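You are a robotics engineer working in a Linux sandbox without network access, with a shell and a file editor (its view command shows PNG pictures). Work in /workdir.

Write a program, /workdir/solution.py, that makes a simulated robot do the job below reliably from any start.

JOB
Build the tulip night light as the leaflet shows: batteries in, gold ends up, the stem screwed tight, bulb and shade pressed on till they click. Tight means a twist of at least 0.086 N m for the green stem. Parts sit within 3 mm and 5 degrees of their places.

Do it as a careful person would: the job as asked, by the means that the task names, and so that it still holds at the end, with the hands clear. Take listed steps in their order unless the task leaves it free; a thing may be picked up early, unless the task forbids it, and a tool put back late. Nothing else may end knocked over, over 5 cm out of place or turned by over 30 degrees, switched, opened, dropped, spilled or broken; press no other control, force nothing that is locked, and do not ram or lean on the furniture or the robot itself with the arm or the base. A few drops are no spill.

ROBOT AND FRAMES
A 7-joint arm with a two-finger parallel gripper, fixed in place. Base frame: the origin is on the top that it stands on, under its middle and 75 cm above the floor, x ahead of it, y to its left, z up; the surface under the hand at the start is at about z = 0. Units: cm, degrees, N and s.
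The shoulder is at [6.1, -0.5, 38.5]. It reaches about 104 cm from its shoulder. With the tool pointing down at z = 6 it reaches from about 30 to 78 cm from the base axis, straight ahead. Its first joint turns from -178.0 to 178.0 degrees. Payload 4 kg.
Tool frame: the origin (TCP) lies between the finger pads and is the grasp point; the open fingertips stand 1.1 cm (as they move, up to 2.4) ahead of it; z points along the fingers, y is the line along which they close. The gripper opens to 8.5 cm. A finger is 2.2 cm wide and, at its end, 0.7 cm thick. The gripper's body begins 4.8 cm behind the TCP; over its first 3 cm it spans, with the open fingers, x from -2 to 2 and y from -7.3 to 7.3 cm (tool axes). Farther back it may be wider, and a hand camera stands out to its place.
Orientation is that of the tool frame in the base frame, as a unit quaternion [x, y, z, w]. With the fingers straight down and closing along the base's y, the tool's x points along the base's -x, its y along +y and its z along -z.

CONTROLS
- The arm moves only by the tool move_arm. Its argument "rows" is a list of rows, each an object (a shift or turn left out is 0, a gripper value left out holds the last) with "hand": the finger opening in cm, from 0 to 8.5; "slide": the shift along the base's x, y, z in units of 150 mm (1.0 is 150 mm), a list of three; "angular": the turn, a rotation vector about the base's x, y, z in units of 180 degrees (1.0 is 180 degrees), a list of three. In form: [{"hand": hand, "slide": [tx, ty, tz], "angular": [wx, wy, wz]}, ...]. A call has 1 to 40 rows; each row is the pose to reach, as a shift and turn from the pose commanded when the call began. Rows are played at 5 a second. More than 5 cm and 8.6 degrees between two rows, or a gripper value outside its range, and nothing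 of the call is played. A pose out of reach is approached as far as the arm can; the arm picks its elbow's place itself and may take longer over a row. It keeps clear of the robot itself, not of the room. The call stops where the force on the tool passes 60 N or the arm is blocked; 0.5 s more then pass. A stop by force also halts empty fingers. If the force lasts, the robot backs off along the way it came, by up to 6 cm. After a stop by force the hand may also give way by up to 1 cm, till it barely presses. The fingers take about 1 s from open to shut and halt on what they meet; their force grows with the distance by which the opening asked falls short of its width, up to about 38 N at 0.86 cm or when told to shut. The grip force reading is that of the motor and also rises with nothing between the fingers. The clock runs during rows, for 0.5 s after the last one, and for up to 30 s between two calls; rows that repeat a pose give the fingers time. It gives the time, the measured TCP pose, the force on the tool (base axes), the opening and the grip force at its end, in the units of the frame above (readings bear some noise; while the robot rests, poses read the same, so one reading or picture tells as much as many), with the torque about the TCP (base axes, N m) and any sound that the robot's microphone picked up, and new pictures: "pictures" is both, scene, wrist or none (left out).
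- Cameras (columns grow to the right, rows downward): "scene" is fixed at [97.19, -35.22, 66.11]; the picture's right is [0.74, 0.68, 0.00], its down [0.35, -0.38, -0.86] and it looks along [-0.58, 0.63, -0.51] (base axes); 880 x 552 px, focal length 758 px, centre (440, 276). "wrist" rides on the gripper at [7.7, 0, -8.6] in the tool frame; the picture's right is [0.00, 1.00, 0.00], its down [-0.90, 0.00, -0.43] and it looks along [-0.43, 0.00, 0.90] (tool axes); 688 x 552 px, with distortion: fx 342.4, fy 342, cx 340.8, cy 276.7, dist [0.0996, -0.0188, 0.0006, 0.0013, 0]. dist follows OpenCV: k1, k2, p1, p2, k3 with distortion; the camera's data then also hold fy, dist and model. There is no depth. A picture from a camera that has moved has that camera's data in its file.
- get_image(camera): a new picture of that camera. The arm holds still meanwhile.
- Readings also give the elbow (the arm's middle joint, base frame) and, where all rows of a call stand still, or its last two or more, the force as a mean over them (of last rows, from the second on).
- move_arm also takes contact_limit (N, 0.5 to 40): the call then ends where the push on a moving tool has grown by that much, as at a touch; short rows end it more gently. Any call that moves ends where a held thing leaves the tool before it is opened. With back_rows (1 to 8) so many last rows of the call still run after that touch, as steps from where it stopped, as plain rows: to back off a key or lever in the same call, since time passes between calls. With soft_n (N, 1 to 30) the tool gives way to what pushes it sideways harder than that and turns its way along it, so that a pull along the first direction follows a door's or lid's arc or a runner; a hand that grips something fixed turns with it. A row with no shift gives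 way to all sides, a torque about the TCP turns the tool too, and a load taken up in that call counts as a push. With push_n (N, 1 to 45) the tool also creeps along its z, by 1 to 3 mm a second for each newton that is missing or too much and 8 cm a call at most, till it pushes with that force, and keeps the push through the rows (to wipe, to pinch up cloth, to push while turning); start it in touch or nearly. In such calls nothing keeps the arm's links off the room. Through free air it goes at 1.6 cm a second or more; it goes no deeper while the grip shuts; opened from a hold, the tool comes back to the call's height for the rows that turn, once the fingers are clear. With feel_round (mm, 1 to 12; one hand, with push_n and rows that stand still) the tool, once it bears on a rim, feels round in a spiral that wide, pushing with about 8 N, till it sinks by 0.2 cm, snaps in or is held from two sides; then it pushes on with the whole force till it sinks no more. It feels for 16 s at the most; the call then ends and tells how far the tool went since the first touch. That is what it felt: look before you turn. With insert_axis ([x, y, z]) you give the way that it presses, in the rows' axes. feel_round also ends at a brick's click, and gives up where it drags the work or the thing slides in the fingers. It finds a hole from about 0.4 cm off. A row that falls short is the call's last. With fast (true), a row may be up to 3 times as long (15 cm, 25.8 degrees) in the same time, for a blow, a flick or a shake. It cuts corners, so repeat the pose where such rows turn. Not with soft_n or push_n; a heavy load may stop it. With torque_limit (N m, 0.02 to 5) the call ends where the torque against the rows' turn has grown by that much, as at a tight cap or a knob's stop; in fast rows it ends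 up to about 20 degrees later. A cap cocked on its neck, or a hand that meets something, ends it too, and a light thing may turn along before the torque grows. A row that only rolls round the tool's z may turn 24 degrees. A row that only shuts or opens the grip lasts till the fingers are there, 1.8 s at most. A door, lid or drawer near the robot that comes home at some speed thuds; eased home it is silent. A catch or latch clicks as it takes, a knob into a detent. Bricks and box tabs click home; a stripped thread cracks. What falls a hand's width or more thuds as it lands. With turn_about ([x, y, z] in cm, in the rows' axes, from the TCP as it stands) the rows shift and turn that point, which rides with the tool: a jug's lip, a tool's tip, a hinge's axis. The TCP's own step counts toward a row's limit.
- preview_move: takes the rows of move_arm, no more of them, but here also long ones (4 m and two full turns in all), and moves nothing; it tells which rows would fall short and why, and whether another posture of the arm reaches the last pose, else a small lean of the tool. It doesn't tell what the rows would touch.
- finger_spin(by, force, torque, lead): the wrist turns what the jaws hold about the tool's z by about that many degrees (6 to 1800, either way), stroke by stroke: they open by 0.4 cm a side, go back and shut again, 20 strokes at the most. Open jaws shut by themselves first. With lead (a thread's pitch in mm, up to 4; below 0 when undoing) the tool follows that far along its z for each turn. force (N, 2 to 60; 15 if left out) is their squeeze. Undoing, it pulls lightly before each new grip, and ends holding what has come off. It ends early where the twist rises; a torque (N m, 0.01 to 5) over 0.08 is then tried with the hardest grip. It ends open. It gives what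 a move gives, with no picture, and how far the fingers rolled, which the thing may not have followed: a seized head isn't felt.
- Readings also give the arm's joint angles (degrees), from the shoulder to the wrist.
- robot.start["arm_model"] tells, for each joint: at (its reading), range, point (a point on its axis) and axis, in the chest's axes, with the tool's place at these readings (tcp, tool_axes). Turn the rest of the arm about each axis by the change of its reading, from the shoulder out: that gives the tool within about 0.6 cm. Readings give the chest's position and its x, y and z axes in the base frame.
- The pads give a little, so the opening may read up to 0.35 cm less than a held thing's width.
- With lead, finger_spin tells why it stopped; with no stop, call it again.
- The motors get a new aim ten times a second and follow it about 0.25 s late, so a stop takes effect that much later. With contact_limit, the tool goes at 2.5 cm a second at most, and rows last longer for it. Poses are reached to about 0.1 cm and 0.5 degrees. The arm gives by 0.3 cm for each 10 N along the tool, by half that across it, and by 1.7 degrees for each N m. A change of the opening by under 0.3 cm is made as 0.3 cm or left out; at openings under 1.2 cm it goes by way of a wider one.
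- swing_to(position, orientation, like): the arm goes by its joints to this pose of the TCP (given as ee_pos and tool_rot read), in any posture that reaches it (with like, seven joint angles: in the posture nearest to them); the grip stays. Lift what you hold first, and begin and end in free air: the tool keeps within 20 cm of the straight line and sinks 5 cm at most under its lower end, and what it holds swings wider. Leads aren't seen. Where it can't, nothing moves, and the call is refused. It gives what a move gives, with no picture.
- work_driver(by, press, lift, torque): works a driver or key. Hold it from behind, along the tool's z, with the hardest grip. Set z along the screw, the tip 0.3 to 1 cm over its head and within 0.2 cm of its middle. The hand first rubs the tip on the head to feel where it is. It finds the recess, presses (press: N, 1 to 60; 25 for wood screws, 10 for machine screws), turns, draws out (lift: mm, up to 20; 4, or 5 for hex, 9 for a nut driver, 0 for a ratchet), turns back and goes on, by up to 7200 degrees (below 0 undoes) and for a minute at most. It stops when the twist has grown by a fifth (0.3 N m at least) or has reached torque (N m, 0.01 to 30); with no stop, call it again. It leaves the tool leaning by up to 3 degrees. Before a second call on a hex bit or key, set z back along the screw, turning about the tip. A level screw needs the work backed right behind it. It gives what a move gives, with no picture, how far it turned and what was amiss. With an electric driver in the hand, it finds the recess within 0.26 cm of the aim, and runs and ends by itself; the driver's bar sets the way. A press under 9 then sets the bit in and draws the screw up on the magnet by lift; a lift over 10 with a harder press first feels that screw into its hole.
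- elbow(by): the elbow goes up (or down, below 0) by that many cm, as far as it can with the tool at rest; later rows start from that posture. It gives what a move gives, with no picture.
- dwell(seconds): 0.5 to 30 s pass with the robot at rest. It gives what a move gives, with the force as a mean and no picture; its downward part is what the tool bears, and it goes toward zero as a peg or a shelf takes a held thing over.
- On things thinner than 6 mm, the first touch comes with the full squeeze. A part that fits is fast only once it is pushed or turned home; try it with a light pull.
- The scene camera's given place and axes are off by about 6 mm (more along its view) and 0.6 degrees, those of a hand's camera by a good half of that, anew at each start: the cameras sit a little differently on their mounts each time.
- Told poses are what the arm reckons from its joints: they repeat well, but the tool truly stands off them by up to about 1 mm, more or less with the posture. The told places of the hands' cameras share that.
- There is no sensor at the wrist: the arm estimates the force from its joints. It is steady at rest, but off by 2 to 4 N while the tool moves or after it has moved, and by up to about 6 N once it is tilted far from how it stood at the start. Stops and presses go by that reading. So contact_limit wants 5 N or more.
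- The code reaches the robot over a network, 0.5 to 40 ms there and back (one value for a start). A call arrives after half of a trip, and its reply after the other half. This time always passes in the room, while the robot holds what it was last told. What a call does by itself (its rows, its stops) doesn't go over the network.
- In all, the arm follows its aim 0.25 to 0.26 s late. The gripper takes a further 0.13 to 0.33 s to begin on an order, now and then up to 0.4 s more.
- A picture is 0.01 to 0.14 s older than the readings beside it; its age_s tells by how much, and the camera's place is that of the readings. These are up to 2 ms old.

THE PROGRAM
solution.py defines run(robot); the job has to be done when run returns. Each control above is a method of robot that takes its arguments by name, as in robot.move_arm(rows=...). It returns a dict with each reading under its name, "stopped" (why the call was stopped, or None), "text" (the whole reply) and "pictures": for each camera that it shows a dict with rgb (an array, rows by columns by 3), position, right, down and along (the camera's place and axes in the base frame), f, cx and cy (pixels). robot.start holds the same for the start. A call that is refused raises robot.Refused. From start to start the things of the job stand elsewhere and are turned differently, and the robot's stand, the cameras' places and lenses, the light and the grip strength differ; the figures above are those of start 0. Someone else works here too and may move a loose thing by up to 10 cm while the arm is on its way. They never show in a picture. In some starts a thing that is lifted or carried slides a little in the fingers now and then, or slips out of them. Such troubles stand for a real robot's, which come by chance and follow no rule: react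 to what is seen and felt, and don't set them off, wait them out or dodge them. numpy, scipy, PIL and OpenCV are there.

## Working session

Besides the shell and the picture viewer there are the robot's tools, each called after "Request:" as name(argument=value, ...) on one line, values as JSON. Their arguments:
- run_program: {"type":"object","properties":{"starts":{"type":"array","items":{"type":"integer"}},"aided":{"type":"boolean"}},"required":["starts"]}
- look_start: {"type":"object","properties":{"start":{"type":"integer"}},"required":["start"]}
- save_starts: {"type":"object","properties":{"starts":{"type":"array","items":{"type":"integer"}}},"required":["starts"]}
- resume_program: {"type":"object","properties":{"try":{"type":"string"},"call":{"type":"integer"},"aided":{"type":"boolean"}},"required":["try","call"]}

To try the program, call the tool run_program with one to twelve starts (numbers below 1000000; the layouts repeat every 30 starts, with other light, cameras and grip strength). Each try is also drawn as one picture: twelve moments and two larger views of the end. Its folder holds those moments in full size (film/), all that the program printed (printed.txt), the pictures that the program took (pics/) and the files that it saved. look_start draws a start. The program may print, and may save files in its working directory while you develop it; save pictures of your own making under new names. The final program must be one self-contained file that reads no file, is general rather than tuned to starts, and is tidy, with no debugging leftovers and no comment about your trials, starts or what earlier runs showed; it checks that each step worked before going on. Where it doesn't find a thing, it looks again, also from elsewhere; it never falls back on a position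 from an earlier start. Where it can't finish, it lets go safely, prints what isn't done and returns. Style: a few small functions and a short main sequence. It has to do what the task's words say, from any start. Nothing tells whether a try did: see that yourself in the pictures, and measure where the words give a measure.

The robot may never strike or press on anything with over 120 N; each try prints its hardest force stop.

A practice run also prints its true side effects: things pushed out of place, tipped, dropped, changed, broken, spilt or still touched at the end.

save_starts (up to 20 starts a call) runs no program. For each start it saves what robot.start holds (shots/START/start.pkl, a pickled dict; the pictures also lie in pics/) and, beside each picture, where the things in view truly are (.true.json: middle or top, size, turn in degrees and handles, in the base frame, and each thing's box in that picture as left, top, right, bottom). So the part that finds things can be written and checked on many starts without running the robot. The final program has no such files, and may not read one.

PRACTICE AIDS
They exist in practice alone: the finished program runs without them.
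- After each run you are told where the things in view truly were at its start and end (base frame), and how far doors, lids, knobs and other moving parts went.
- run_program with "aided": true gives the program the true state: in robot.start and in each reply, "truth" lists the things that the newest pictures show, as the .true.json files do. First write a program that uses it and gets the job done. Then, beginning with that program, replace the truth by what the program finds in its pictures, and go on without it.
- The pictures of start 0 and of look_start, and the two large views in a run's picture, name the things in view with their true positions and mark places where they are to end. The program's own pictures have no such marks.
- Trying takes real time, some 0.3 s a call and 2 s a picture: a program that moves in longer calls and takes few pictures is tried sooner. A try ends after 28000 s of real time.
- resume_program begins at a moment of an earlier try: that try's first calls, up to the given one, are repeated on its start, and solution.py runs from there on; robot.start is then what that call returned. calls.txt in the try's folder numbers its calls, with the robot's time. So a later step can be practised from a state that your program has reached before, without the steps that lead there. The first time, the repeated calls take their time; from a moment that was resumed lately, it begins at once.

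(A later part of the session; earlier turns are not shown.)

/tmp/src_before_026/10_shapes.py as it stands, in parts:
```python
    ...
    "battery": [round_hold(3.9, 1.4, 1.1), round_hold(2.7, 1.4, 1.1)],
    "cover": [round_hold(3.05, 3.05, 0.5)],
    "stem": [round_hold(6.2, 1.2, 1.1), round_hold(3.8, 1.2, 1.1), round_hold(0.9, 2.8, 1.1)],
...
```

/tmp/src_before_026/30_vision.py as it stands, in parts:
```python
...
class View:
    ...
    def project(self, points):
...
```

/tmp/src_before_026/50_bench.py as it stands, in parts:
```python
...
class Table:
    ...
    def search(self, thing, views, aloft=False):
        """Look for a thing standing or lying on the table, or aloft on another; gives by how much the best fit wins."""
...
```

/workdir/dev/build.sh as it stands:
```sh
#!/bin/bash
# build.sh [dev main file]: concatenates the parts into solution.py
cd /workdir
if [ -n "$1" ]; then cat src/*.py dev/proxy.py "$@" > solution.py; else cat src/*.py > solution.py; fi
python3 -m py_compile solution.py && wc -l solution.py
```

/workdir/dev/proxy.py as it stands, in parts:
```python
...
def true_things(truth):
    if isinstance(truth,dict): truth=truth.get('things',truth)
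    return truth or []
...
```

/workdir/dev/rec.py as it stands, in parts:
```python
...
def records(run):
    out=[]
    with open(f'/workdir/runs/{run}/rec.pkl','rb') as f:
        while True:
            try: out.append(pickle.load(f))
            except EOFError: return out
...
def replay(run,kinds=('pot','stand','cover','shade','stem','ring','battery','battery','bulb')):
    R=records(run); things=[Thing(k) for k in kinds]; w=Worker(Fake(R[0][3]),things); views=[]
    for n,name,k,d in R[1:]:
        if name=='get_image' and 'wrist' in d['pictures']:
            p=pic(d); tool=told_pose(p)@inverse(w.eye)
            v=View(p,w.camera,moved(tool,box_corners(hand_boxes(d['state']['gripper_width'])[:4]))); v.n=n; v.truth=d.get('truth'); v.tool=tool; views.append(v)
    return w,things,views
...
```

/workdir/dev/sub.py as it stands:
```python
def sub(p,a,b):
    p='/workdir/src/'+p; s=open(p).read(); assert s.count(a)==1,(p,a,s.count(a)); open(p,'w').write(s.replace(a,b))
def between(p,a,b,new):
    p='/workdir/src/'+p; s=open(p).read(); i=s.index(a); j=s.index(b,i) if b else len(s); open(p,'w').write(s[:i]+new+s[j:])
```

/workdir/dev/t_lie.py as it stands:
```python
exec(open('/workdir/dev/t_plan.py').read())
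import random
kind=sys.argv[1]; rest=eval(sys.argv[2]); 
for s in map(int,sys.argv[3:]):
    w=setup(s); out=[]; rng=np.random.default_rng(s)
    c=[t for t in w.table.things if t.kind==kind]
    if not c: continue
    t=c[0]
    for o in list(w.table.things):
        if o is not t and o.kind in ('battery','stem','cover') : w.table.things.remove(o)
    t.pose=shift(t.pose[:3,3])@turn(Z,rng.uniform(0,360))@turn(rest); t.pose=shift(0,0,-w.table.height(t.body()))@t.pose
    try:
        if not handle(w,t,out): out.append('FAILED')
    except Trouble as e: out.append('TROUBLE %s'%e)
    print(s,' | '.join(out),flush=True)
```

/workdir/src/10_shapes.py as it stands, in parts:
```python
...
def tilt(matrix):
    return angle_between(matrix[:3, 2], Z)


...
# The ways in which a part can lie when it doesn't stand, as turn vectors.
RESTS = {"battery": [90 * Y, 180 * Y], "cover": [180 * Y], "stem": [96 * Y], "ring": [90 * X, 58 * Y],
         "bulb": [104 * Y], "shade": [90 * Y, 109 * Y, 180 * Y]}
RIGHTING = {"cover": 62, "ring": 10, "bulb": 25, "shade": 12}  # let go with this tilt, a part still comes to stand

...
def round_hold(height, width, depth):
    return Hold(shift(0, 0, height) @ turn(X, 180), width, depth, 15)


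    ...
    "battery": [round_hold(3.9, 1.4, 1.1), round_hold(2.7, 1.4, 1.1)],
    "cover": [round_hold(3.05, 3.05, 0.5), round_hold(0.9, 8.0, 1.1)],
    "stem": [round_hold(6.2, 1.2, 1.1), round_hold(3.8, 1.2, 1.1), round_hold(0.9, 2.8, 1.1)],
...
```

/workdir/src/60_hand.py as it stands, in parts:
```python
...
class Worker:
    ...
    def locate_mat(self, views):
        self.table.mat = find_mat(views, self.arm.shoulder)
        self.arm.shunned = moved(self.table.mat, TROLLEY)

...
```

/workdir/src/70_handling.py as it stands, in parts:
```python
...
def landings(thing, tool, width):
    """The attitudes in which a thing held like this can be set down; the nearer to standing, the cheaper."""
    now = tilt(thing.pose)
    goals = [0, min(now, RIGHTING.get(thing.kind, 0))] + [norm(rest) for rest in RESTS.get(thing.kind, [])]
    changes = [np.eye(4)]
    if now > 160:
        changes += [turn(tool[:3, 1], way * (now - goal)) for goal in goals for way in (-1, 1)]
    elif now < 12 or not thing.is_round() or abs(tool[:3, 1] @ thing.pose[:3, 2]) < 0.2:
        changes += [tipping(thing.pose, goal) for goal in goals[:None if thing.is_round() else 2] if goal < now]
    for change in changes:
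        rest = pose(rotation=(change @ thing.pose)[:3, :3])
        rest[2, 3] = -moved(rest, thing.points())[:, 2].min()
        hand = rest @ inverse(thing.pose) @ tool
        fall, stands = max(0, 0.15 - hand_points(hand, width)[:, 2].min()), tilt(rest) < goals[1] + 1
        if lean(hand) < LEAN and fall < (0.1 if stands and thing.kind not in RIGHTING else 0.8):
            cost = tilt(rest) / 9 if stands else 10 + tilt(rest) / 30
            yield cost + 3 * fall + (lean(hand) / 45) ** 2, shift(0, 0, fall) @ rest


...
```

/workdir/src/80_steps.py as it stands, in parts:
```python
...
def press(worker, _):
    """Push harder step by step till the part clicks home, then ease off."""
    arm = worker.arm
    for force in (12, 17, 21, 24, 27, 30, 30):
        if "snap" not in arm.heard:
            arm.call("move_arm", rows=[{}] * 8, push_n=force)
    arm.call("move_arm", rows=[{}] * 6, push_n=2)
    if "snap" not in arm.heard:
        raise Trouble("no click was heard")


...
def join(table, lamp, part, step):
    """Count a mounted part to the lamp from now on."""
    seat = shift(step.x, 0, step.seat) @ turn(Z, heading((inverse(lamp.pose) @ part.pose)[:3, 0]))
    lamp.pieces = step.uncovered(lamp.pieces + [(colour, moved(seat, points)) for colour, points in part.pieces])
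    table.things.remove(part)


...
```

```bash
cd /workdir && python3 - <<'E'
exec(open('/workdir/dev/sub.py').read())
sub('70_handling.py','''cost = tilt(rest) / 9 if stands else 10 + tilt(rest) / 30''','''cost = min(1.4, tilt(rest) / 9) if stands else 10 + tilt(rest) / 30''')
E
(python3 dev/t_lie.py cover '180*Y' 10 11 12 15 20 21 > /tmp/o1 2>&1 &  python3 dev/t_lie.py cover '180*Y' 1 2 5 6 7 9 > /tmp/o2 2>&1; wait); cut -c1-200 /tmp/o1 /tmp/o2; cat dev/t_search.py
```

```text
10 cover 180>180 w8.0 lean 0>0 fall -0.0 [1.4 4.9] | cover 180>62 w8.0 lean 60>58 fall -0.0 [1.8 1.0]
11 cover 180>180 w8.0 lean 20>20 fall 0.0 [1.2 5.2] | cover 180>62 w8.0 lean 60>58 fall -0.0 [1.4 2.2]
12 cover 180>180 w8.0 lean 20>20 fall -0.0 [2.0 3.3] | cover 180>62 w8.0 lean 60>58 fall -0.0 [1.3 1.4]
15 cover 180>180 w8.0 lean 10>10 fall 0.0 [1.5 5.2] | cover 180>62 w8.0 lean 60>58 fall -0.0 [1.6 1.3]
20 TROUBLE there is no room to set the cover down
21 cover 180>180 w8.0 lean 20>20 fall -0.0 [1.3 4.7] | cover 180>62 w8.0 lean 60>58 fall 0.0 [1.8 1.7]
1 cover 180>180 w8.0 lean 20>20 fall 0.0 [1.5 3.0] | cover 180>62 w8.0 lean 60>58 fall 0.0 [1.2 1.2]
2 cover 180>180 w8.0 lean 0>0 fall 0.0 [1.6 3.9] | cover 180>62 w8.0 lean 60>58 fall -0.0 [1.3 1.0]
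5 cover 180>180 w8.0 lean 10>10 fall 0.0 [1.3 3.4] | cover 180>62 w8.0 lean 60>58 fall -0.0 [1.3 0.9]
6 cover 180>180 w8.0 lean 0>0 fall 0.0 [1.5 5.0] | cover 180>62 w8.0 lean 60>58 fall -0.0 [1.3 1.1]
7 cover 180>180 w8.0 lean 20>20 fall -0.0 [1.6 4.1] | cover 180>62 w8.0 lean 60>58 fall 0.0 [1.3 1.0]
9 cover 180>180 w8.0 lean 10>10 fall 0.0 [1.5 4.2] | cover 180>62 w8.0 lean 60>58 fall -0.0 [1.6 1.2]
exec(open('/workdir/dev/rec.py').read())
import collections
np.set_printoptions(precision=2,suppress=True)
_fit=fit; C=[]
def fit(thing,sights,*a,**k):
    r=_fit(thing,sights,*a,**k); C.append((thing.pose,r,overlap(thing,sights,.6),overlap(thing,sights))); return r
out=[]
for f in sorted(sum([glob.glob(f'/workdir/runs/{p}/rec.pkl') for p in sys.argv[1:]],[])):
    run=f.split('/')[-2]
    if 'wrist' not in records(run)[0][3]['pictures'] or not records(run)[0][3].get('truth'): continue
    w,things,views=replay(run); w.locate_mat(views[:2]); TR=[x for v in views[:2] for x in true_things(v.truth)]
    for t in things:
        C.clear(); t0=time.process_time(); w.table.search(t,views[:2]); dt=time.process_time()-t0
        tr=[x['centre'] for x in TR if x['name'].endswith(t.kind) and (t.kind!='stand' or 'battery' in x['name'])]
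        err=lambda P:min([norm(moved(P,[0,0,HEIGHT[t.kind]/2])-c) for c in tr] or [99])
        good=max([(s*o,s,o,o0) for P,s,o,o0 in C if err(P)<2.6] or [(0,0,0,0)]); bad=max([(s*o,s,o,o0) for P,s,o,o0 in C if err(P)>4 and o>SEEN] or [(0,0,0,0)])
        out.append((t.kind,good,bad,dt))
        if t.pose is None or err(t.pose)>2.6 or good[0]<.4 or bad[1]>.3: print(run,t.kind,'NONE' if t.pose is None else '%.1f'%err(t.pose),len(tr),np.array(good),np.array(bad),flush=True)
for k in dict.fromkeys(o[0] for o in out):
    g=np.array([o[1] for o in out if o[0]==k and o[1][0]>0]); print(k,len(g),'support',np.percentile(g[:,1],[0,10,50]),'ov',np.percentile(g[:,2],[0,10,50]),'time %.1f'%np.mean([o[3] for o in out if o[0]==k]))
```

```bash
cd /workdir && cat > dev/t_cover.py <<'E'
exec(open('/workdir/dev/rec.py').read())
np.set_printoptions(precision=2,suppress=True)
res=[]
for f in sorted(sum([glob.glob(f'/workdir/runs/{p}/rec.pkl') for p in sys.argv[1:]],[])):
    run=f.split('/')[-2]
    R=records(run)
    if 'wrist' not in R[0][3]['pictures'] or not R[0][3].get('truth'): continue
    w,things,views=replay(run); w.locate_mat(views[:2])
    t=[t for t in things if t.kind=='cover'][0]
    def tr(v): return [x for x in true_things(v.truth) if x['name'].endswith('cover') and x['centre'][2]<3]
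    out=[]
    sets=[views[:2]]+[[v] for v in views if tr(v) and np.all(np.abs(v.project(np.array(tr(v)[0]['centre']))-v.size/2)<v.size/2-40)][-6:]
    for vs in sets:
        x=[x for v in vs for x in tr(v)]
        if not x: continue
        lead=w.table.search(t,vs)
        if t.pose is None: out.append('none'); continue
        ok=abs(tilt(t.pose)-x[0]['tilt'])<30
        out.append('%s%.2f'%('' if ok else 'WRONG',lead)+('u' if x[0]['tilt']>90 else ''))
    print(run,' '.join(out),flush=True)
E
(python3 dev/t_cover.py '023*' '016*' > /tmp/o1 2>&1 &  python3 dev/t_cover.py '025*' '018*' > /tmp/o2 2>&1; wait); cut -c1-100 /tmp/o1 /tmp/o2 | paste - - 
```

```text
016_start13 0.12 0.26 0.33 none none 0.36 0.70	016_start14 0.20 none none WRONG0.36 0.23 0.37 0.75
016_start15 0.01 0.03 none none 0.06 0.08 0.05	016_start16 0.04 0.19 none none 0.18 0.05 0.03
016_start17 0.11 none none none 0.02 0.03 0.03	016_start18 0.07 0.06 0.13 none none 0.01 0.02
016_start25 WRONG0.02 0.04 none none 0.03 0.05 0.02	016_start26 0.25 none none 0.77 0.43 0.40 0.73
016_start29 0.07 none 0.04 none 0.04 0.04 0.24	016_start3 0.02 none none none none 0.24 0.06
016_start8 0.15 0.12 0.09 0.20 0.19	016_start9 0.04 none WRONG0.48 none 0.10 0.13 0.07
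023_start0 0.21 0.07 0.08 0.07 0.23 0.35 0.08	023_start1 0.01 none none none 0.04 0.07 0.07
023_start12 0.14 0.09 0.06 0.13 0.20 0.06 0.07	023_start18 0.08 0.03 0.01 0.45 0.43 0.01 0.03
023_start19 0.07 0.36 0.12 none 0.04 0.03 0.02	023_start2 0.32 none 0.31 WRONG0.41 WRONG0.51 0.09 0.03
023_start20 0.03 0.04 none none 0.20 0.01 0.06	023_start3 0.12 none none none 0.10 0.19 0.05
023_start4 0.33 none none none 0.15 0.44 0.76	023_start5 0.29 none 0.24 none none 0.30 0.38
023_start6 0.05 none none none 0.08 0.15 0.09	023_start8 0.18 0.16 WRONG0.39 none none 0.26 0.42
018_start104 0.09 0.18 none 0.22 0.21 0.26 0.39	018_start127 0.17 none none 0.16 0.31 0.35 0.45
018_start130 0.11 0.70 WRONG0.56 WRONG0.32 WRONG0.37 0.18 0.07	018_start131 0.13 none none none 0.18 0.29 0.04
018_start142 0.11 none none none 0.09 0.24 0.11	018_start148 0.11 none 0.14 none none 0.18 0.43
018_start149 0.07 none 0.01 0.23 WRONG0.06 0.21 0.06	018_start18 0.00 WRONG0.66 0.04 0.44 0.51 0.03 0.06
018_start3 0.12 none none none 0.12 0.20 0.14	018_start8 0.14 0.10 0.07 0.23 0.17
025_start1 0.02 none none none 0.01 WRONG0.01 0.03	025_start10 0.12 0.79 0.75 none none 0.07 WRONG0.01
025_start12 0.09 0.48 0.44 0.39 0.41 0.39 0.41	025_start2 0.24 none 0.33 WRONG0.40 WRONG0.45 0.17 0.05
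025_start20 0.02 0.03 none none 0.07 0.08 0.05	025_start21 0.12 0.13 none none 0.71 0.17 0.18
025_start22 WRONG0.00 none none none 0.19 0.32 0.68	025_start5 0.32 none 0.22 none none 0.30 0.40
025_start6 0.04 0.11 WRONG0.35 none 0.14 0.15 0.12	025_start7 0.17 0.22u 0.28u 0.36u 0.23u 0.25u 0.25u
```

```bash
cd /workdir && python3 - <<'E'
exec(open('/workdir/dev/sub.py').read())
sub('70_handling.py','''cost = min(1.4, tilt(rest) / 9) if stands''','''cost = tilt(rest) / 9 if stands''')
sub('10_shapes.py','''RESTS = {"battery": [90 * Y, 180 * Y], "cover": [180 * Y], "stem": [96 * Y], "ring": [90 * X, 58 * Y],
         "bulb": [104 * Y], "shade": [90 * Y, 109 * Y, 180 * Y]}
RIGHTING = {"cover": 62, "ring": 10,''','''RESTS = {"battery": [90 * Y, 180 * Y], "stem": [96 * Y], "ring": [90 * X, 58 * Y], "bulb": [104 * Y],
         "shade": [90 * Y, 109 * Y, 180 * Y]}
RIGHTING = {"ring": 10,''')
sub('10_shapes.py','''"cover": [round_hold(3.05, 3.05, 0.5), round_hold(0.9, 8.0, 1.1)],''','''"cover": [round_hold(3.05, 3.05, 0.5)],''')
E
diff -r /tmp/src_before_026 src; (python3 dev/t_plan.py 0 1 2 3 4 5 6 7 8 9 10 11 12 13 14 > /tmp/o1 2>&1 &  python3 dev/t_plan.py 15 16 17 18 19 20 21 22 23 24 25 26 27 28 29 > /tmp/o2 2>&1; wait); sed -E 's/ \[[0-9. ]*\]//2g; s/ fall -?0.0//g' /tmp/o1 /tmp/o2 | cut -c1-220
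```

```text
diff -r /tmp/src_before_026/10_shapes.py src/10_shapes.py
144,145c144,145
< RESTS = {"battery": [90 * Y, 180 * Y], "stem": [96 * Y], "ring": [91 * X, 58 * Y], "bulb": [104 * Y],
<          "shade": [60 * Y, 90 * Y, 109 * Y, 180 * Y]}
---
> RESTS = {"battery": [90 * Y, 180 * Y], "stem": [96 * Y], "ring": [90 * X, 58 * Y], "bulb": [104 * Y],
>          "shade": [90 * Y, 109 * Y, 180 * Y]}
diff -r /tmp/src_before_026/60_hand.py src/60_hand.py
42c42,43
<         room = min(clearance(tool, opening, obstacles, load) for tool in tools)
---
>         descent = [shift(0, 0, height) @ tools[-1] for height in (4, 8, 12)]
>         room = min(clearance(tool, opening, obstacles, load) for tool in tools + descent)
78c79
<             raise Trouble(f"the arm stopped on its way: {self.arm.state['stopped']}")
---
>             raise Trouble(f"the arm stopped on its way: {self.arm.state['stopped'] or 'it fell short'}")
143c144,145
<                 return self.table.refine(thing)
---
>                 self.table.refine(thing)
>                 return self.table.review(views[-1], thing, self.held)
diff -r /tmp/src_before_026/70_handling.py src/70_handling.py
24c24
<     elif now < 12 or abs(tool[:3, 1] @ thing.pose[:3, 2]) < 0.2:
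---
>     elif now < 12 or not thing.is_round() or abs(tool[:3, 1] @ thing.pose[:3, 2]) < 0.2:
diff -r /tmp/src_before_026/80_steps.py src/80_steps.py
183c183
<     for _ in range(10):
---
>     for _ in range(15):
0 [2.3 9.3] shade 0>0 w4.9 lean 30>30
1 [ 5.4 13.3] ring 0>0 w2.4 lean 10>10
2 [ 4.9 14.1] bulb 0>0 w1.8 lean 20>20
3 [ 3.3 14.7] shade 109>12 w4.9 lean 42>58
4 [ 1.8 11.3] stem 0>0 w1.2 lean 40>40 | shade 0>0 w4.9 lean 10>10
5 [ 3.3 16.2] battery furn 21.7 25.6 strain 2.0
6 [ 5.  13.1] shade 0>0 w4.9 lean 20>20
7 [ 4.3 11.7] battery 0>0 w1.4 lean 0>0 | shade 0>0 w4.9 lean 10>10
8 [ 4.3 13. ] stem 0>0 w1.2 lean 10>10 | shade 109>12 w4.9 lean 51>48
9 [ 3.2 16.7] pot 0>0 w1.0 lean 20>20 | shade 0>0 w4.9 lean 10>10
10 [ 6.1 12.3] shade 0>0 w4.9 lean 20>20
11 [ 5.3 17.1] stem 0>0 w1.2 lean 30>30 | ring 0>0 w2.4 lean 10>10
12 [ 3.5 14.1] 
13 [ 2.9 13.1] battery 0>0 w1.4 lean 20>20 | battery 90>90 w1.4 lean 10>10 | battery 90>0 w1.4 lean 40>50 | shade 0>0 w4.9 lean 20>20
14 [ 0.2 14.2] battery 0>0 w1.4 lean 20>20 | shade 90>90 w4.9 lean 42>42 | shade 90>0 w4.9 lean 30>60
15 [ 0.6 12.6] pot 0>0 w1.0 lean 0>0 | stem 0>0 w1.2 lean 20>20 | shade 0>0 w4.9 lean 10>10
16 [ 0.5 13.2] battery 0>0 w1.4 lean 20>20 | ring 0>0 w2.4 lean 30>30 | shade 90>0 w4.9 lean 30>60
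17 [ 5.1 10.5] bulb 0>0 w1.8 lean 10>10 | shade 180>109 w4.9 lean 20>51 | shade 109>0 w4.9 lean 51>60
18 [ 5.8 13.7] pot 0>0 w1.0 lean 0>0 | ring 0>0 w2.4 lean 10>10 | bulb 0>0 w1.8 lean 20>20 | shade 0>0 w4.9 lean 10>10
19 [ 7.  14.7] pot 6>0 w1.0 lean 6>0
20 [ 5.1 15. ] 
21 [ 2.4 20.7] 
22 [ 4.7 19.1] 
23 [ 2.5 14.3] stem 0>0 w1.2 lean 10>10
24 [ 0.7 13.8] pot 7>0 w1.0 lean 7>0 | shade 0>0 w4.9 lean 30>30
25 [ 1.8 13.5] shade 109>12 w4.9 lean 42>58
26 [ 2.5 10.2] stem 86>86 w1.2 lean 56>56 | stem 86>0 w1.2 lean 26>60 | bulb 0>0 w1.8 lean 10>10 | shade 0>0 w4.9 lean 20>20
27 [ 5.7 14. ] pot 0>0 w1.0 lean 0>0 | cover 0>0 w3.0 lean 0>0
28 [ 5.2 15. ] ring 0>0 w2.4 lean 30>30
29 [ 0.9 13.2] battery 0>0 w1.4 lean 20>20 | cover 5>0 w3.0 lean 16>20 | stem 96>96 w1.2 lean 26>26 | stem 96>0 w1.2 lean 36>60
```

```bash
cd /workdir && dev/build.sh dev/m2.py dev/m4.py
```

```text
1509 solution.py
```

Request:
run_program(starts=[12,20,2,5,28,19,11,27], aided=true)

```text
start 12: the program ran to its end; ended at 625 s after 276 calls; force stops 0; side effects: none; picture: runs/026_start12/film.png
truly, at the start (base frame, cm): cream lamp pot middle [40.1, -20.4, 5.5], turned 151.0 degrees; blue battery middle [44.5, -28.5, 3.1], turned 60.0 degrees; blue battery middle [49.0, -23.9, 3.1], turned -138.0 degrees; brown battery cover middle [59.7, -3.3, 2.3], turned -47.0 degrees; green leaf ring middle [69.1, -34.0, 3.8], turned -133.0 degrees; green stem middle [52.8, -21.5, 5.6], turned -162.0 degrees; white bulb middle [58.6, -16.8, 2.1], turned -152.0 degrees; purple tulip shade middle [66.2, -22.0, 3.3], turned -47.0 degrees; cream trolley middle [25.7, 36.3, 38.2], turned -45.0 degrees; battery stand middle [37.6, -5.2, 1.5], turned -43.0 degrees; toy panda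 middle [56.9, 33.6, 5.0], turned -45.0 degrees; trolley castor middle [19.3, 17.0, 2.8], turned to 0.0 degrees (shut 0.0, open 360.0); trolley wheel middle [19.0, 16.6, 1.5], turned to 0.0 degrees (shut 0.0, open 360.0); green toy stand middle [56.5, 33.2, 0.9], turned -42.0 degrees; yellow toy chick middle [51.0, 36.9, 2.5], turned -35.0 degrees; brown work mat middle [52.8, -13.9, 0.3], turned -43.0 degrees
truly, at the end (base frame, cm): cream lamp pot middle [40.1, -20.3, 5.5], turned 151.0 degrees; brown battery cover middle [40.1, -20.3, 7.5], turned 14.0 degrees; green leaf ring middle [40.1, -20.3, 14.2], turned 152.0 degrees; green stem middle [40.1, -20.3, 14.2], turned -132.0 degrees; white bulb middle [40.1, -20.3, 19.7], turned -133.0 degrees; purple tulip shade middle [40.1, -20.3, 21.4], turned -31.0 degrees; brown work mat middle [52.8, -13.9, 0.3], turned -43.0 degrees; battery stand middle [37.6, -5.2, 1.5], turned -43.0 degrees
truly, parts that move: trolley castor turns from 0 (shut) to 360 (open) degrees: 0 at the start, 0 to 0 on the way, 0 at the end; trolley wheel turns from 0 (shut) to 360 (open) degrees: 0 at the start, 0 to 0 on the way, 0 at the end
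FAULT 12 battery shift
The night light is built.
time 625.3 calls 276

start 20: the program ran to its end; ended at 643 s after 286 calls; force stops 0; side effects: none; picture: runs/026_start20/film.png
truly, at the start (base frame, cm): cream lamp pot middle [43.0, 29.5, 5.5], turned 125.0 degrees; blue battery middle [37.5, 16.2, 3.1], turned 63.0 degrees; blue battery middle [12.5, 40.3, 3.1], turned -45.0 degrees; brown battery cover middle [27.3, 39.9, 2.3], turned -32.0 degrees; green leaf ring middle [58.9, 34.3, 3.8], turned 42.0 degrees; green stem middle [42.3, 16.7, 5.6], turned 142.0 degrees; white bulb middle [69.6, 32.4, 1.5], turned 178.0 degrees; purple tulip shade middle [59.9, 16.2, 3.3], turned -79.0 degrees; brown work mat middle [38.0, 29.5, 0.3], turned 0.0 degrees; battery stand middle [21.0, 25.5, 1.5], turned 0.0 degrees; night light leaflet middle [40.0, 57.5, 13.3], turned 0.0 degrees
truly, at the end (base frame, cm): cream lamp pot middle [43.1, 29.6, 5.5], turned 124.0 degrees; brown battery cover middle [43.1, 29.6, 7.5], turned -40.0 degrees; green leaf ring middle [43.1, 29.6, 14.2], turned 127.0 degrees; green stem middle [43.1, 29.6, 14.2], turned 158.0 degrees; white bulb middle [43.1, 29.6, 19.7], turned -101.0 degrees; purple tulip shade middle [43.1, 29.6, 21.4], turned -43.0 degrees; night light leaflet middle [40.0, 57.5, 13.3], turned 0.0 degrees; brown work mat middle [38.0, 29.5, 0.3], turned 0.0 degrees; battery stand middle [21.0, 25.5, 1.5], turned 0.0 degrees
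truly, parts that move: trolley castor turns from 0 (shut) to 360 (open) degrees: 0 at the start, 0 to 0 on the way, 0 at the end; trolley wheel turns from 0 (shut) to 360 (open) degrees: 0 at the start, 0 to 0 on the way, 0 at the end; trolley castor turns from 0 (shut) to 360 (open) degrees: 0 at the start, 0 to 0 on the way, 0 at the end; trolley castor turns from 0 (shut) to 360 (open) degrees: 0 at the start, 0 to 0 on the way, 0 at the end; trolley wheel turns from 0 (shut) to 360 (open) degrees: 0 at the start, 0 to 0 on the way, 0 at the end; trolley wheel turns from 0 (shut) to 360 (open) degrees: 0 at the start, 0 to 0 on the way, 0 at the end
FAULT 20 stem shift
screwing stopped: the jaws are shut, and hold nothing
The night light is built.
time 643.0 calls 286

start 2: the program ran to its end; ended at 733 s after 340 calls; force stops 0; side effects: none; picture: runs/026_start2/film.png
truly, at the start (base frame, cm): cream lamp pot middle [63.0, 30.5, 5.5], turned 72.0 degrees; blue battery middle [49.5, 25.0, 3.1], turned -8.0 degrees; blue battery middle [44.7, 38.1, 3.1], turned -151.0 degrees; brown battery cover middle [25.9, 39.7, 2.3], turned 131.0 degrees; green leaf ring middle [39.3, 16.5, 3.8], turned -40.0 degrees; green stem middle [41.9, 26.6, 5.6], turned 39.0 degrees; white bulb middle [74.0, 40.5, 2.1], turned 157.0 degrees; purple tulip shade middle [51.8, 13.8, 3.3], turned 47.0 degrees; brown work mat middle [49.6, 28.8, 0.3], turned 0.0 degrees; battery stand middle [32.6, 24.7, 1.5], turned 0.0 degrees
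truly, at the end (base frame, cm): cream lamp pot middle [63.0, 30.5, 5.5], turned 71.0 degrees; brown battery cover middle [63.1, 30.5, 7.5], turned 127.0 degrees; green leaf ring middle [63.0, 30.5, 14.2], turned 70.0 degrees; green stem middle [63.0, 30.5, 14.2], turned 50.0 degrees; white bulb middle [63.0, 30.5, 19.7], turned 139.0 degrees; purple tulip shade middle [63.0, 30.5, 21.4], turned 89.0 degrees; night light leaflet middle [49.3, 57.5, 13.3], turned 1.0 degrees; brown work mat middle [49.6, 28.8, 0.3], turned 0.0 degrees
truly, parts that move: trolley castor turns from 0 (shut) to 360 (open) degrees: 0 at the start, 0 to 0 on the way, 0 at the end; trolley wheel turns from 0 (shut) to 360 (open) degrees: 0 at the start, 0 to 0 on the way, 0 at the end
FAULT 2 ring aside
the ring slipped out of the fingers
The night light is built.
time 732.6 calls 340

start 5: the program ran to its end; ended at 1214 s after 588 calls; force stops 0; side effects: none; picture: runs/026_start5/film.png
truly, at the start (base frame, cm): cream lamp pot middle [32.3, -12.3, 5.5], turned 152.0 degrees; blue battery middle [49.4, -18.6, 3.1], turned -38.0 degrees; blue battery middle [63.4, -6.1, 3.1], turned 35.0 degrees; brown battery cover middle [43.1, 4.7, 2.3], turned 177.0 degrees; green leaf ring middle [46.1, -11.5, 3.8], turned 133.0 degrees; green stem middle [41.4, -22.0, 5.6], turned -61.0 degrees; white bulb middle [56.9, -11.0, 2.1], turned -76.0 degrees; purple tulip shade middle [66.7, -20.7, 3.3], turned 99.0 degrees; brown work mat middle [48.9, -10.1, 0.3], turned -45.0 degrees; night light leaflet middle [70.3, 11.0, 13.3], turned -46.0 degrees; battery stand middle [34.1, -0.8, 1.5], turned -45.0 degrees
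truly, at the end (base frame, cm): cream lamp pot middle [56.7, -19.1, 5.2], turned -46.0 degrees; brown battery cover middle [55.3, -17.6, 5.3], turned -92.0 degrees; green leaf ring middle [47.8, -9.7, 5.9], turned 43.0 degrees; green stem middle [50.7, -12.8, 5.7], turned 50.0 degrees; white bulb middle [46.9, -8.8, 6.1], turned 42.0 degrees; purple tulip shade middle [50.8, -13.2, 2.9], turned -38.0 degrees; brown work mat middle [48.9, -10.1, 0.3], turned -45.0 degrees; battery stand middle [34.1, -0.8, 1.5], turned -46.0 degrees; night light leaflet middle [70.3, 11.0, 13.3], turned -46.0 degrees
truly, parts that move: trolley castor turns from 0 (shut) to 360 (open) degrees: 0 at the start, 0 to 0 on the way, 0 at the end; trolley wheel turns from 0 (shut) to 360 (open) degrees: 0 at the start, 0 to 0 on the way, 0 at the end
FAULT 5 shade aside
the shade slipped out of the fingers
the arm stopped on its way: it fell short
the arm stopped on its way: it fell short
the arm stopped on its way: it fell short
the arm stopped on its way: it fell short
the arm stopped on its way: it fell short
the arm stopped on its way: stopped in row 3: the force on the tool changed by as much as was asked; the commanded pose now lies on the row's line, as far along as the tool got
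the shade can't be seen clearly
the shade can't be seen clearly
the shade can't be seen clearly
the arm stopped on its way: stopped in row 2: the force on the tool changed by as much as was asked; the commanded pose now lies on the row's line, as far along as the tool got
the shade can't be seen clearly
the shade can't be seen clearly
the arm stopped on its way: stopped in row 2: the force on the tool changed by as much as was asked; the commanded pose now lies on the row's line, as far along as the tool got
the shade can't be seen clearly
the arm stopped on its way: stopped in row 2: the force on the tool changed by as much as was asked; the commanded pose now lies on the row's line, as far along as the tool got
the arm stopped on its way: stopped in row 2: the force on the tool changed by as much as was asked; the commanded pose now lies on the row's line, as far along as the tool got
Stopped because the shade could not be mounted. Not mounted: shade.
time 1214.4 calls 588

start 28: the program ran to its end; ended at 1045 s after 509 calls; force stops 0; side effects: none; picture: runs/026_start28/film.png
truly, at the start (base frame, cm): cream lamp pot middle [55.1, 30.9, 5.5], turned -132.0 degrees; blue battery middle [35.5, 39.3, 3.1], turned -160.0 degrees; blue battery middle [45.3, 31.7, 3.1], turned 31.0 degrees; brown battery cover middle [24.0, 39.2, 2.3], turned -16.0 degrees; green leaf ring middle [79.9, 35.0, 3.2], turned -16.0 degrees; green stem middle [60.0, 19.1, 5.6], turned -121.0 degrees; white bulb middle [67.7, 24.6, 2.1], turned -25.0 degrees; purple tulip shade middle [50.5, 11.6, 3.3], turned -4.0 degrees; brown work mat middle [44.5, 28.5, 0.3], turned -1.0 degrees; battery stand middle [27.5, 24.7, 1.5], turned -1.0 degrees
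truly, at the end (base frame, cm): cream lamp pot middle [55.4, 30.8, 5.5], turned -131.0 degrees; brown battery cover middle [55.4, 30.8, 7.5], turned -27.0 degrees; green leaf ring middle [55.4, 30.8, 14.2], turned 85.0 degrees; green stem middle [55.4, 30.8, 14.2], turned -94.0 degrees; white bulb middle [40.2, 33.2, 1.6], turned 128.0 degrees; purple tulip shade middle [50.5, 11.6, 3.3], turned -4.0 degrees; brown work mat middle [44.6, 28.5, 0.3], turned -1.0 degrees; battery stand middle [27.5, 24.7, 1.5], turned -1.0 degrees; night light leaflet middle [44.2, 57.6, 13.3], turned 2.0 degrees; trolley castor middle [1.7, 25.7, 2.8], turned to 0.0 degrees (shut 0.0, open 360.0); trolley wheel middle [1.7, 25.2, 1.5], turned to 0.0 degrees (shut 0.0, open 360.0)
truly, parts that move: trolley wheel turns from 0 (shut) to 360 (open) degrees: 0 at the start, 0 to 0 on the way, 0 at the end; trolley castor turns from 0 (shut) to 360 (open) degrees: 0 at the start, 0 to 0 on the way, 0 at the end; trolley castor turns from 0 (shut) to 360 (open) degrees: 0 at the start, 0 to 0 on the way, 0 at the end; trolley wheel turns from 0 (shut) to 360 (open) degrees: 0 at the start, 0 to 0 on the way, 0 at the end; trolley castor turns from 0 (shut) to 360 (open) degrees: 0 at the start, 0 to 0 on the way, 0 at the end; trolley wheel turns from 0 (shut) to 360 (open) degrees: 0 at the start, 0 to 0 on the way, 0 at the end
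FAULT 28 bulb aside
the arm stopped on its way: it fell short
the bulb slipped out of the fingers
no free way was found
Stopped because the bulb could not be mounted. Not mounted: bulb, shade.
time 1045.1 calls 509

start 19: the program ran to its end; ended at 610 s after 272 calls; force stops 0; side effects: none; picture: runs/026_start19/film.png
truly, at the start (base frame, cm): cream lamp pot middle [55.0, -40.0, 5.3], turned -115.0 degrees; blue battery middle [32.2, -6.5, 3.1], turned -163.0 degrees; blue battery middle [34.9, -12.9, 3.1], turned 62.0 degrees; brown battery cover middle [49.5, -22.0, 2.3], turned -165.0 degrees; green leaf ring middle [69.1, -34.8, 3.8], turned 99.0 degrees; green stem middle [54.2, -7.7, 5.6], turned -121.0 degrees; white bulb middle [73.8, -22.3, 2.1], turned 83.0 degrees; purple tulip shade middle [60.1, -27.1, 3.3], turned 148.0 degrees
truly, at the end (base frame, cm): cream lamp pot middle [64.7, -14.3, 5.4], turned -115.0 degrees; brown battery cover middle [64.7, -14.4, 7.5], turned 170.0 degrees; green leaf ring middle [64.7, -14.4, 14.2], turned 63.0 degrees; green stem middle [64.7, -14.3, 14.2], turned -111.0 degrees; white bulb middle [64.7, -14.3, 19.7], turned 140.0 degrees; purple tulip shade middle [64.7, -14.3, 21.4], turned -154.0 degrees; brown work mat middle [58.3, -16.6, 0.3], turned -45.0 degrees; night light leaflet middle [78.2, 4.1, 13.3], turned -45.0 degrees; battery stand middle [43.5, -7.4, 1.5], turned -45.0 degrees
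truly, parts that move: second white drawer unit drawer slides from 0 (shut) to 475 (open) mm: -0 at the start, -0 to -0 on the way, -0 at the end; trolley castor turns from 0 (shut) to 360 (open) degrees: 0 at the start, 0 to 0 on the way, 0 at the end; trolley wheel turns from 0 (shut) to 360 (open) degrees: 0 at the start, 0 to 0 on the way, 0 at the end; trolley wheel turns from 0 (shut) to 360 (open) degrees: 0 at the start, 0 to 0 on the way, 0 at the end; trolley wheel turns from 0 (shut) to 360 (open) degrees: 0 at the start, 0 to 0 on the way, 0 at the end
FAULT 19 battery inline
the battery slipped out of the fingers
The night light is built.
time 610.3 calls 272

start 11: the program ran to its end; ended at 845 s after 409 calls; force stops 0; side effects: none; picture: runs/026_start11/film.png
truly, at the start (base frame, cm): cream lamp pot middle [48.0, 27.8, 5.5], turned 20.0 degrees; blue battery middle [39.1, 40.2, 3.1], turned 144.0 degrees; blue battery middle [51.7, 14.6, 3.1], turned 41.0 degrees; brown battery cover middle [27.1, 17.2, 2.3], turned 92.0 degrees; green leaf ring middle [67.1, 40.1, 3.8], turned 97.0 degrees; green stem middle [78.5, 39.3, 5.0], turned -105.0 degrees; white bulb middle [61.3, 14.3, 2.1], turned 90.0 degrees; purple tulip shade middle [70.9, 25.2, 3.3], turned -128.0 degrees; brown work mat middle [48.0, 29.5, 0.3], turned 0.0 degrees; battery stand middle [31.0, 25.5, 1.5], turned 0.0 degrees; top white drawer unit drawer middle [62.0, 11.9, -11.1], slid to 0.0 (shut 0.0, open 47.5)
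truly, at the end (base frame, cm): cream lamp pot middle [48.6, 27.5, 5.5], turned 11.0 degrees; brown battery cover middle [48.7, 27.5, 7.5], turned 74.0 degrees; green leaf ring middle [48.6, 27.5, 14.2], turned 176.0 degrees; green stem middle [48.6, 27.5, 14.2], turned -145.0 degrees; purple tulip shade middle [48.6, 27.5, 21.4], turned -101.0 degrees; brown work mat middle [48.0, 29.5, 0.3], turned 0.0 degrees; night light leaflet middle [50.0, 57.5, 13.3], turned 0.0 degrees; battery stand middle [31.0, 25.5, 1.5], turned 0.0 degrees
truly, parts that move: top white drawer unit drawer slides from 0 (shut) to 475 (open) mm: 0 at the start, 0 to 0 on the way, 0 at the end; trolley wheel turns from 0 (shut) to 360 (open) degrees: 0 at the start, 0 to 0 on the way, 0 at the end; trolley castor turns from 0 (shut) to 360 (open) degrees: 0 at the start, 0 to 0 on the way, 0 at the end
FAULT 11 shade inline
the arm stopped on its way: the held thing left the tool; the commanded pose is now the measured one
the stem slipped out of the fingers
the arm stopped on its way: stopped in row 4: the held thing left the tool; the commanded pose is now the measured one
the ring slipped out of the fingers
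the shade slipped out of the fingers
the arm stopped on its way: it fell short
The night light is built.
time 844.9 calls 408

start 27: the program ran to its end; ended at 571 s after 259 calls; force stops 0; side effects: none; picture: runs/026_start27/film.png
truly, at the start (base frame, cm): cream lamp pot middle [43.8, -27.8, 5.5], turned -113.0 degrees; blue battery middle [31.9, -11.1, 3.1], turned -62.0 degrees; blue battery middle [36.1, -16.6, 3.1], turned 140.0 degrees; brown battery cover middle [44.2, 4.4, 2.3], turned 140.0 degrees; green leaf ring middle [61.2, -21.6, 3.8], turned 69.0 degrees; green stem middle [64.6, -31.3, 5.6], turned 73.0 degrees; white bulb middle [72.0, -23.5, 2.1], turned -145.0 degrees; purple tulip shade middle [62.9, -39.3, 3.3], turned -12.0 degrees; night light leaflet middle [75.2, 7.5, 13.3], turned -45.0 degrees; brown work mat middle [53.4, -14.4, 0.3], turned -46.0 degrees; battery stand middle [38.8, -4.9, 1.5], turned -46.0 degrees; toy panda middle [56.9, 33.6, 5.0], turned -45.0 degrees
truly, at the end (base frame, cm): cream lamp pot middle [46.5, -22.3, 5.4], turned -113.0 degrees; brown battery cover middle [46.4, -22.3, 7.5], turned 89.0 degrees; green leaf ring middle [46.4, -22.4, 14.2], turned 84.0 degrees; green stem middle [46.5, -22.3, 14.2], turned 115.0 degrees; white bulb middle [46.5, -22.3, 19.7], turned -122.0 degrees; purple tulip shade middle [46.5, -22.3, 21.4], turned -22.0 degrees; brown work mat middle [53.4, -14.4, 0.3], turned -46.0 degrees; battery stand middle [38.8, -4.9, 1.5], turned -46.0 degrees
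truly, parts that move: trolley castor turns from 0 (shut) to 360 (open) degrees: 0 at the start, 0 to 0 on the way, 0 at the end; trolley wheel turns from 0 (shut) to 360 (open) degrees: 0 at the start, 0 to 0 on the way, 0 at the end
FAULT 27 ring inline
the ring slipped out of the fingers
The night light is built.
time 571.2 calls 259
```

```bash
cd /workdir; awk '/FAULT s/{f=1} f' runs/026_start5/log.txt | grep -v 'search\|picture' | sed "s/'//g; s/mean force: \[[^]]*\]//; s/  */ /g; s/move_arm/mv/" | cut -c1-210 | head -75
```

```text
 FAULT slip
248 mv {rows: 2} t550 [ 48.66 -27.77 29.89] F [0.6, -0.4, 0.0] w5.57 q [-32, 32, 1, 82, 0, 66, 5] 
249 dwell {seconds: 0.5} t551 [ 48.67 -27.77 29.89] F [0.6, -0.5, 0.0] w5.57 q [-32, 32, 1, 82, 0, 66, 5] 
250 mv {rows: 2} t553 [ 48.66 -27.77 29.89] F [0.5, -0.5, 0.1] w0.00 q [-32, 32, 1, 82, 0, 66, 5] 
 !! check_grasp TROUBLE the shade slipped out of the fingers
 !! insert TROUBLE the shade slipped out of the fingers
252 mv {rows: 3} t554 [ 48.69 -27.81 32.88] F [0.7, -2.8, 1.2] w0.00 q [-32, 31, 1, 79, 0, 70, 5] 
 >> recover [0.0s]
253 mv {rows: 2} t557 [ 48.69 -27.81 32.85] F [0.4, -2.9, 1.0] w8.52 q [-32, 31, 1, 79, 0, 70, 5] 
254 mv {rows: 5} t559 [ 55.97 -32.11 37.73] F [0.9, -0.4, -0.4] w8.52 q [-32, 42, 3, 50, -2, 88, 1] 
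256 swing_to {} t562 [ 51.43 -32.1 37.67] F [0.9, -0.1, -1.2] w8.52 q [-34, 28, 4, 76, -4, 66, -40] 
257 swing_to {} t565 [ 45.16 -30.29 36.74] F [1.5, -1.4, -0.7] w8.52 q [-38, 15, 1, 101, -4, 45, -81] 
259 swing_to {} t575 [ 52.65 -21.22 36.02] F [0.9, -0.5, 0.4] w8.52 q [-17, 27, -1, 82, 17, 69, 97] 
 >> seat_gap (inf, shade NONE [[46.2, -27.1, 15.6]], pot [ 52.25 -29.7 5.45] tilt 0.0 ERR [-0.15 0. 0.05] true tilt 0 dyaw 10, , False) [1.9s]
261 swing_to {} t578 [ 57.29 -21.67 29.58] F [2.6, -2.0, -0.9] w8.52 q [-23, 38, 0, 72, 0, 70, 81] 
263 swing_to {} t583 [ 60.11 -34.73 29.62] F [1.5, -0.1, -1.2] w8.52 q [-33, 52, 0, 45, 0, 84, 0] 
265 swing_to {} t586 [ 49.78 -30.28 23.95] F [2.5, -1.2, -1.9] w8.52 q [-35, 39, 0, 82, 0, 59, 0] 
266 swing_to {} t588 [ 34.87 -21.55 19.5 ] F [0.4, -0.6, 0.0] w8.52 q [-36, 26, 0, 120, 0, 34, 0] 
267 mv {rows: 2} t589 [ 34.93 -21.58 17.47] F [1.5, 0.1, -0.8] w8.52 q [-36, 28, 0, 121, 0, 31, 0] 
269 swing_to {} t593 [ 39.82 -25.14 29.63] F [0.3, -0.9, 0.6] w8.52 q [-36, 22, 1, 101, 0, 57, 0] 
271 swing_to {} t597 [ 26.5 -27.06 29.64] F [0.8, 0.3, 0.2] w8.52 q [-49, 12, 5, 115, -1, 53, -72] 
273 swing_to {} t602 [ 46.17 -30.72 30.43] F [1.5, -0.9, -1.6] w8.52 q [-37, 32, 2, 83, -1, 66, -56] 
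 >> inspect (shade [ 46.09 -27.12 15.51] tilt 95.6 ERR [-0.11 -0.02 -0.09] true tilt 97, ov 0.80) [9.7s]
 >> choose_grip (shade, RESTAGE, lean 30, w, 4.9, 7.300000000000001, [ 46.18 -27.5 16.63]) [0.6s]
275 swing_to {} t609 [ 46.99 -25.94 25.5 ] F [1.3, -0.7, -1.1] w8.52 q [-44, 30, 2, 101, -31, 49, -76] 
276 swing_to {} t611 [ 43.17 -27.96 21.82] F [1.6, -1.4, -2.1] w8.52 q [-53, 29, 3, 119, -61, 33, -98] 
277 mv {rows: 2} t612 [ 43.18 -27.96 21.82] F [1.4, -1.3, -2.0] w7.32 q [-53, 29, 3, 119, -61, 33, -98] 
 >> update (True, shade [ 46.09 -27.13 15.58] tilt 97.0 ERR [-0.11 -0.03 -0.02] true tilt 97, ov 0.93) [0.1s]
279 mv {rows: 5, contact_limit: 8} t616 [ 46.13 -27.52 16.68] F [2.4, 0.3, -1.2] w7.32 q [-55, 38, -6, 118, -74, 24, -85] 
280 mv {rows: 2} t618 [ 46.14 -27.5 16.65] F [1.2, -0.9, -2.5] w4.56 q [-56, 38, -6, 119, -76, 23, -82] 
281 mv {rows: 5} t619 [ 46.15 -27.53 21.7 ] F [2.8, -0.6, -2.5] w4.56 q [-51, 31, 0, 117, -64, 30, -98] 
 >> check_grasp (shade [ 45.99 -27.21 20.64] tilt 97.0 ERR [-0.21 -0.01 0.04] true tilt 97, ov 0.89, grasp [-1.81 0.01 1.78] axis [ 0.94 0. -0.34]) [0.5s]
 >> choose_landing [8.1s]
283 swing_to {} t631 [ 46.59 -16.39 17.9 ] F [3.1, -4.4, -4.3] w4.49 q [-34, 34, 0, 112, -31, 36, -62] 
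284 swing_to {} t634 [ 44.89 -13.18 15.94] F [1.2, -2.2, -0.1] w4.49 q [-18, 38, 0, 105, 1, 44, -24] 
285 swing_to {} t636 [ 50.36 -14.49 17.97] F [-0.4, -2.7, -1.1] w4.49 q [-2, 41, 0, 99, 33, 51, 12] 
286 mv {rows: 5} t638 [ 50.2 -14.5 9.01] F [-13.5, 6.4, 40.5] w4.49 q [3, 52, 5, 102, 38, 39, 2] 
 !! set_down TROUBLE the arm stopped on its way: it fell short
287 mv {rows: 3} t639 [ 50.34 -14.58 9.98] F [0.6, -1.1, -0.4] w4.49 q [0, 50, 3, 100, 36, 42, 6] 
 >> check_grasp (shade [ 50.69 -14.61 9.23] tilt 90.1 ERR [ 0.59 0.19 -0.57] true tilt 51, ov 0.40, grasp [-1.88 0.07 1.6 ] axis [ 0.94 0. -0.34]) [0.5s]
 >> choose_landing [3.3s]
289 mv {rows: 3} t644 [ 50.26 -14.47 9.02] F [-14.4, 6.2, 42.5] w4.49 q [3, 52, 6, 101, 38, 39, 2] 
 !! set_down TROUBLE the arm stopped on its way: it fell short
 >> recover [3.8s]
290 mv {rows: 4} t646 [ 50.32 -14.52 11. ] F [1.5, -1.0, 0.4] w4.49 q [0, 49, 2, 100, 36, 43, 7] 
291 mv {rows: 3} t647 [ 50.37 -14.54 14.03] F [0.4, -2.1, 0.0] w4.49 q [-1, 46, 2, 100, 34, 46, 9] 
 >> check_grasp (shade [ 50.72 -14.6 13.25] tilt 90.1 ERR [ 0.52 0.2 -0.55] true tilt 51, ov 0.39, grasp [-1.88 0.07 1.6 ] axis [ 0.94 0. -0.34]) [0.5s]
 >> choose_landing [3.0s]
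293 mv {rows: 4} t652 [ 50.04 -14.41 8.66] F [-14.7, 7.1, 38.8] w4.49 q [3, 52, 6, 101, 37, 39, 2] 
 !! set_down TROUBLE the arm stopped on its way: it fell short
 >> recover [3.5s]
294 mv {rows: 4} t653 [ 50.36 -14.55 10.93] F [0.8, -1.2, 0.2] w4.49 q [0, 49, 3, 100, 35, 42, 7] 
295 mv {rows: 3} t654 [ 50.31 -14.54 13.93] F [2.0, -0.5, -0.5] w4.49 q [-1, 46, 2, 100, 34, 46, 9] 
 >> check_grasp (shade [ 50.69 -14.58 13.17] tilt 90.1 ERR [ 0.59 0.22 -0.53] true tilt 51, ov 0.38, grasp [-1.89 0.07 1.6 ] axis [ 0.94 0. -0.34]) [0.4s]
 >> choose_landing [3.3s]
297 mv {rows: 4} t659 [ 50.24 -14.51 6.85] F [-3.4, -1.4, -0.1] w4.49 q [1, 54, 4, 100, 36, 38, 4] 
 >> check_grasp (shade [ 50.59 -14.54 6.09] tilt 90.2 ERR [ 0.59 0.16 -0.51] true tilt 51, ov 0.62, grasp [-1.89 0.08 1.57] axis [ 0.94 0. -0.34]) [0.4s]
299 mv {rows: 4, contact_limit: 8} t661 [ 50.12 -14.5 5.91] F [-2.5, -0.1, 1.2] w4.49 q [1, 55, 5, 100, 37, 37, 4] stopped in row 3: the force on the tool changed by as much as was asked; the commanded pose now
300 mv {rows: 2} t663 [ 50.03 -14.45 5.86] F [-1.2, -0.1, -1.9] w6.05 q [1, 55, 5, 100, 37, 37, 3] 
301 mv {rows: 4} t664 [ 51.01 -11.99 11.3 ] F [0.2, -1.0, -1.5] w6.07 q [3, 49, 2, 99, 34, 45, 6] 
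 >> set_down [3.8s]
 >> recover [4.2s]
302 mv {rows: 3} t665 [ 50.99 -12.01 15.01] F [1.8, -0.6, -2.0] w6.07 q [2, 45, 1, 98, 32, 49, 9] 
303 swing_to {} t668 [ 52.89 -12.51 20.08] F [2.1, -0.5, -1.6] w6.07 q [-15, 37, 0, 96, 0, 48, 57] 
304 mv {rows: 2} t670 [ 52.9 -12.47 20.09] F [2.3, -0.4, -1.7] w8.52 q [-15, 37, 0, 96, 0, 47, 57] 
 >> inspect (shade [ 51.53 -12.49 3.02] tilt 109.0 ERR [-0.07 0.01 0.12] true tilt 108, ov 0.58) [0.7s]
 >> choose_grip (shade, RESTAGE, lean 39, w, 4.9, 7.300000000000001, [ 51.63 -12.51 4.2 ]) [1.0s]
306 swing_to {} t674 [ 54.66 -10.25 13.45] F [1.4, -1.4, 2.5] w8.52 q [2, 66, 0, 58, 21, 89, 35] 
307 mv {rows: 2} t676 [ 54.63 -10.24 13.52] F [0.8, -1.6, 1.6] w7.32 q [2, 66, 0, 58, 21, 89, 35] 
308 mv {rows: 3} t677 [ 54.63 -10.15 8.82] F [1.5, -1.1, 0.5] w7.32 q [2, 71, 1, 58, 21, 85, 34] 
 >> update (True, shade [ 51.54 -12.5 3.02] tilt 109.0 ERR [0.04 0. 0.12] true tilt 108, ov 0.60) [0.1s]
310 mv {rows: 6, contact_limit: 8} t679 [ 53.52 -10.99 7.19] F [0.2, -1.6, 1.6] w7.32 q [1, 71, 1, 61, 22, 82, 33] stopped in row 3: the force on the tool changed by as much as was asked; the commanded pose now
311 mv {rows: 3} t680 [ 53.56 -11.04 10.16] F [0.6, -1.3, 2.3] w7.32 q [1, 68, 1, 61, 21, 84, 34] 
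 >> recover [0.0s]
312 mv {rows: 3} t682 [ 53.56 -11.05 14.99] F [-0.4, -1.8, 0.6] w7.32 q [1, 64, 1, 62, 22, 88, 35] 
```

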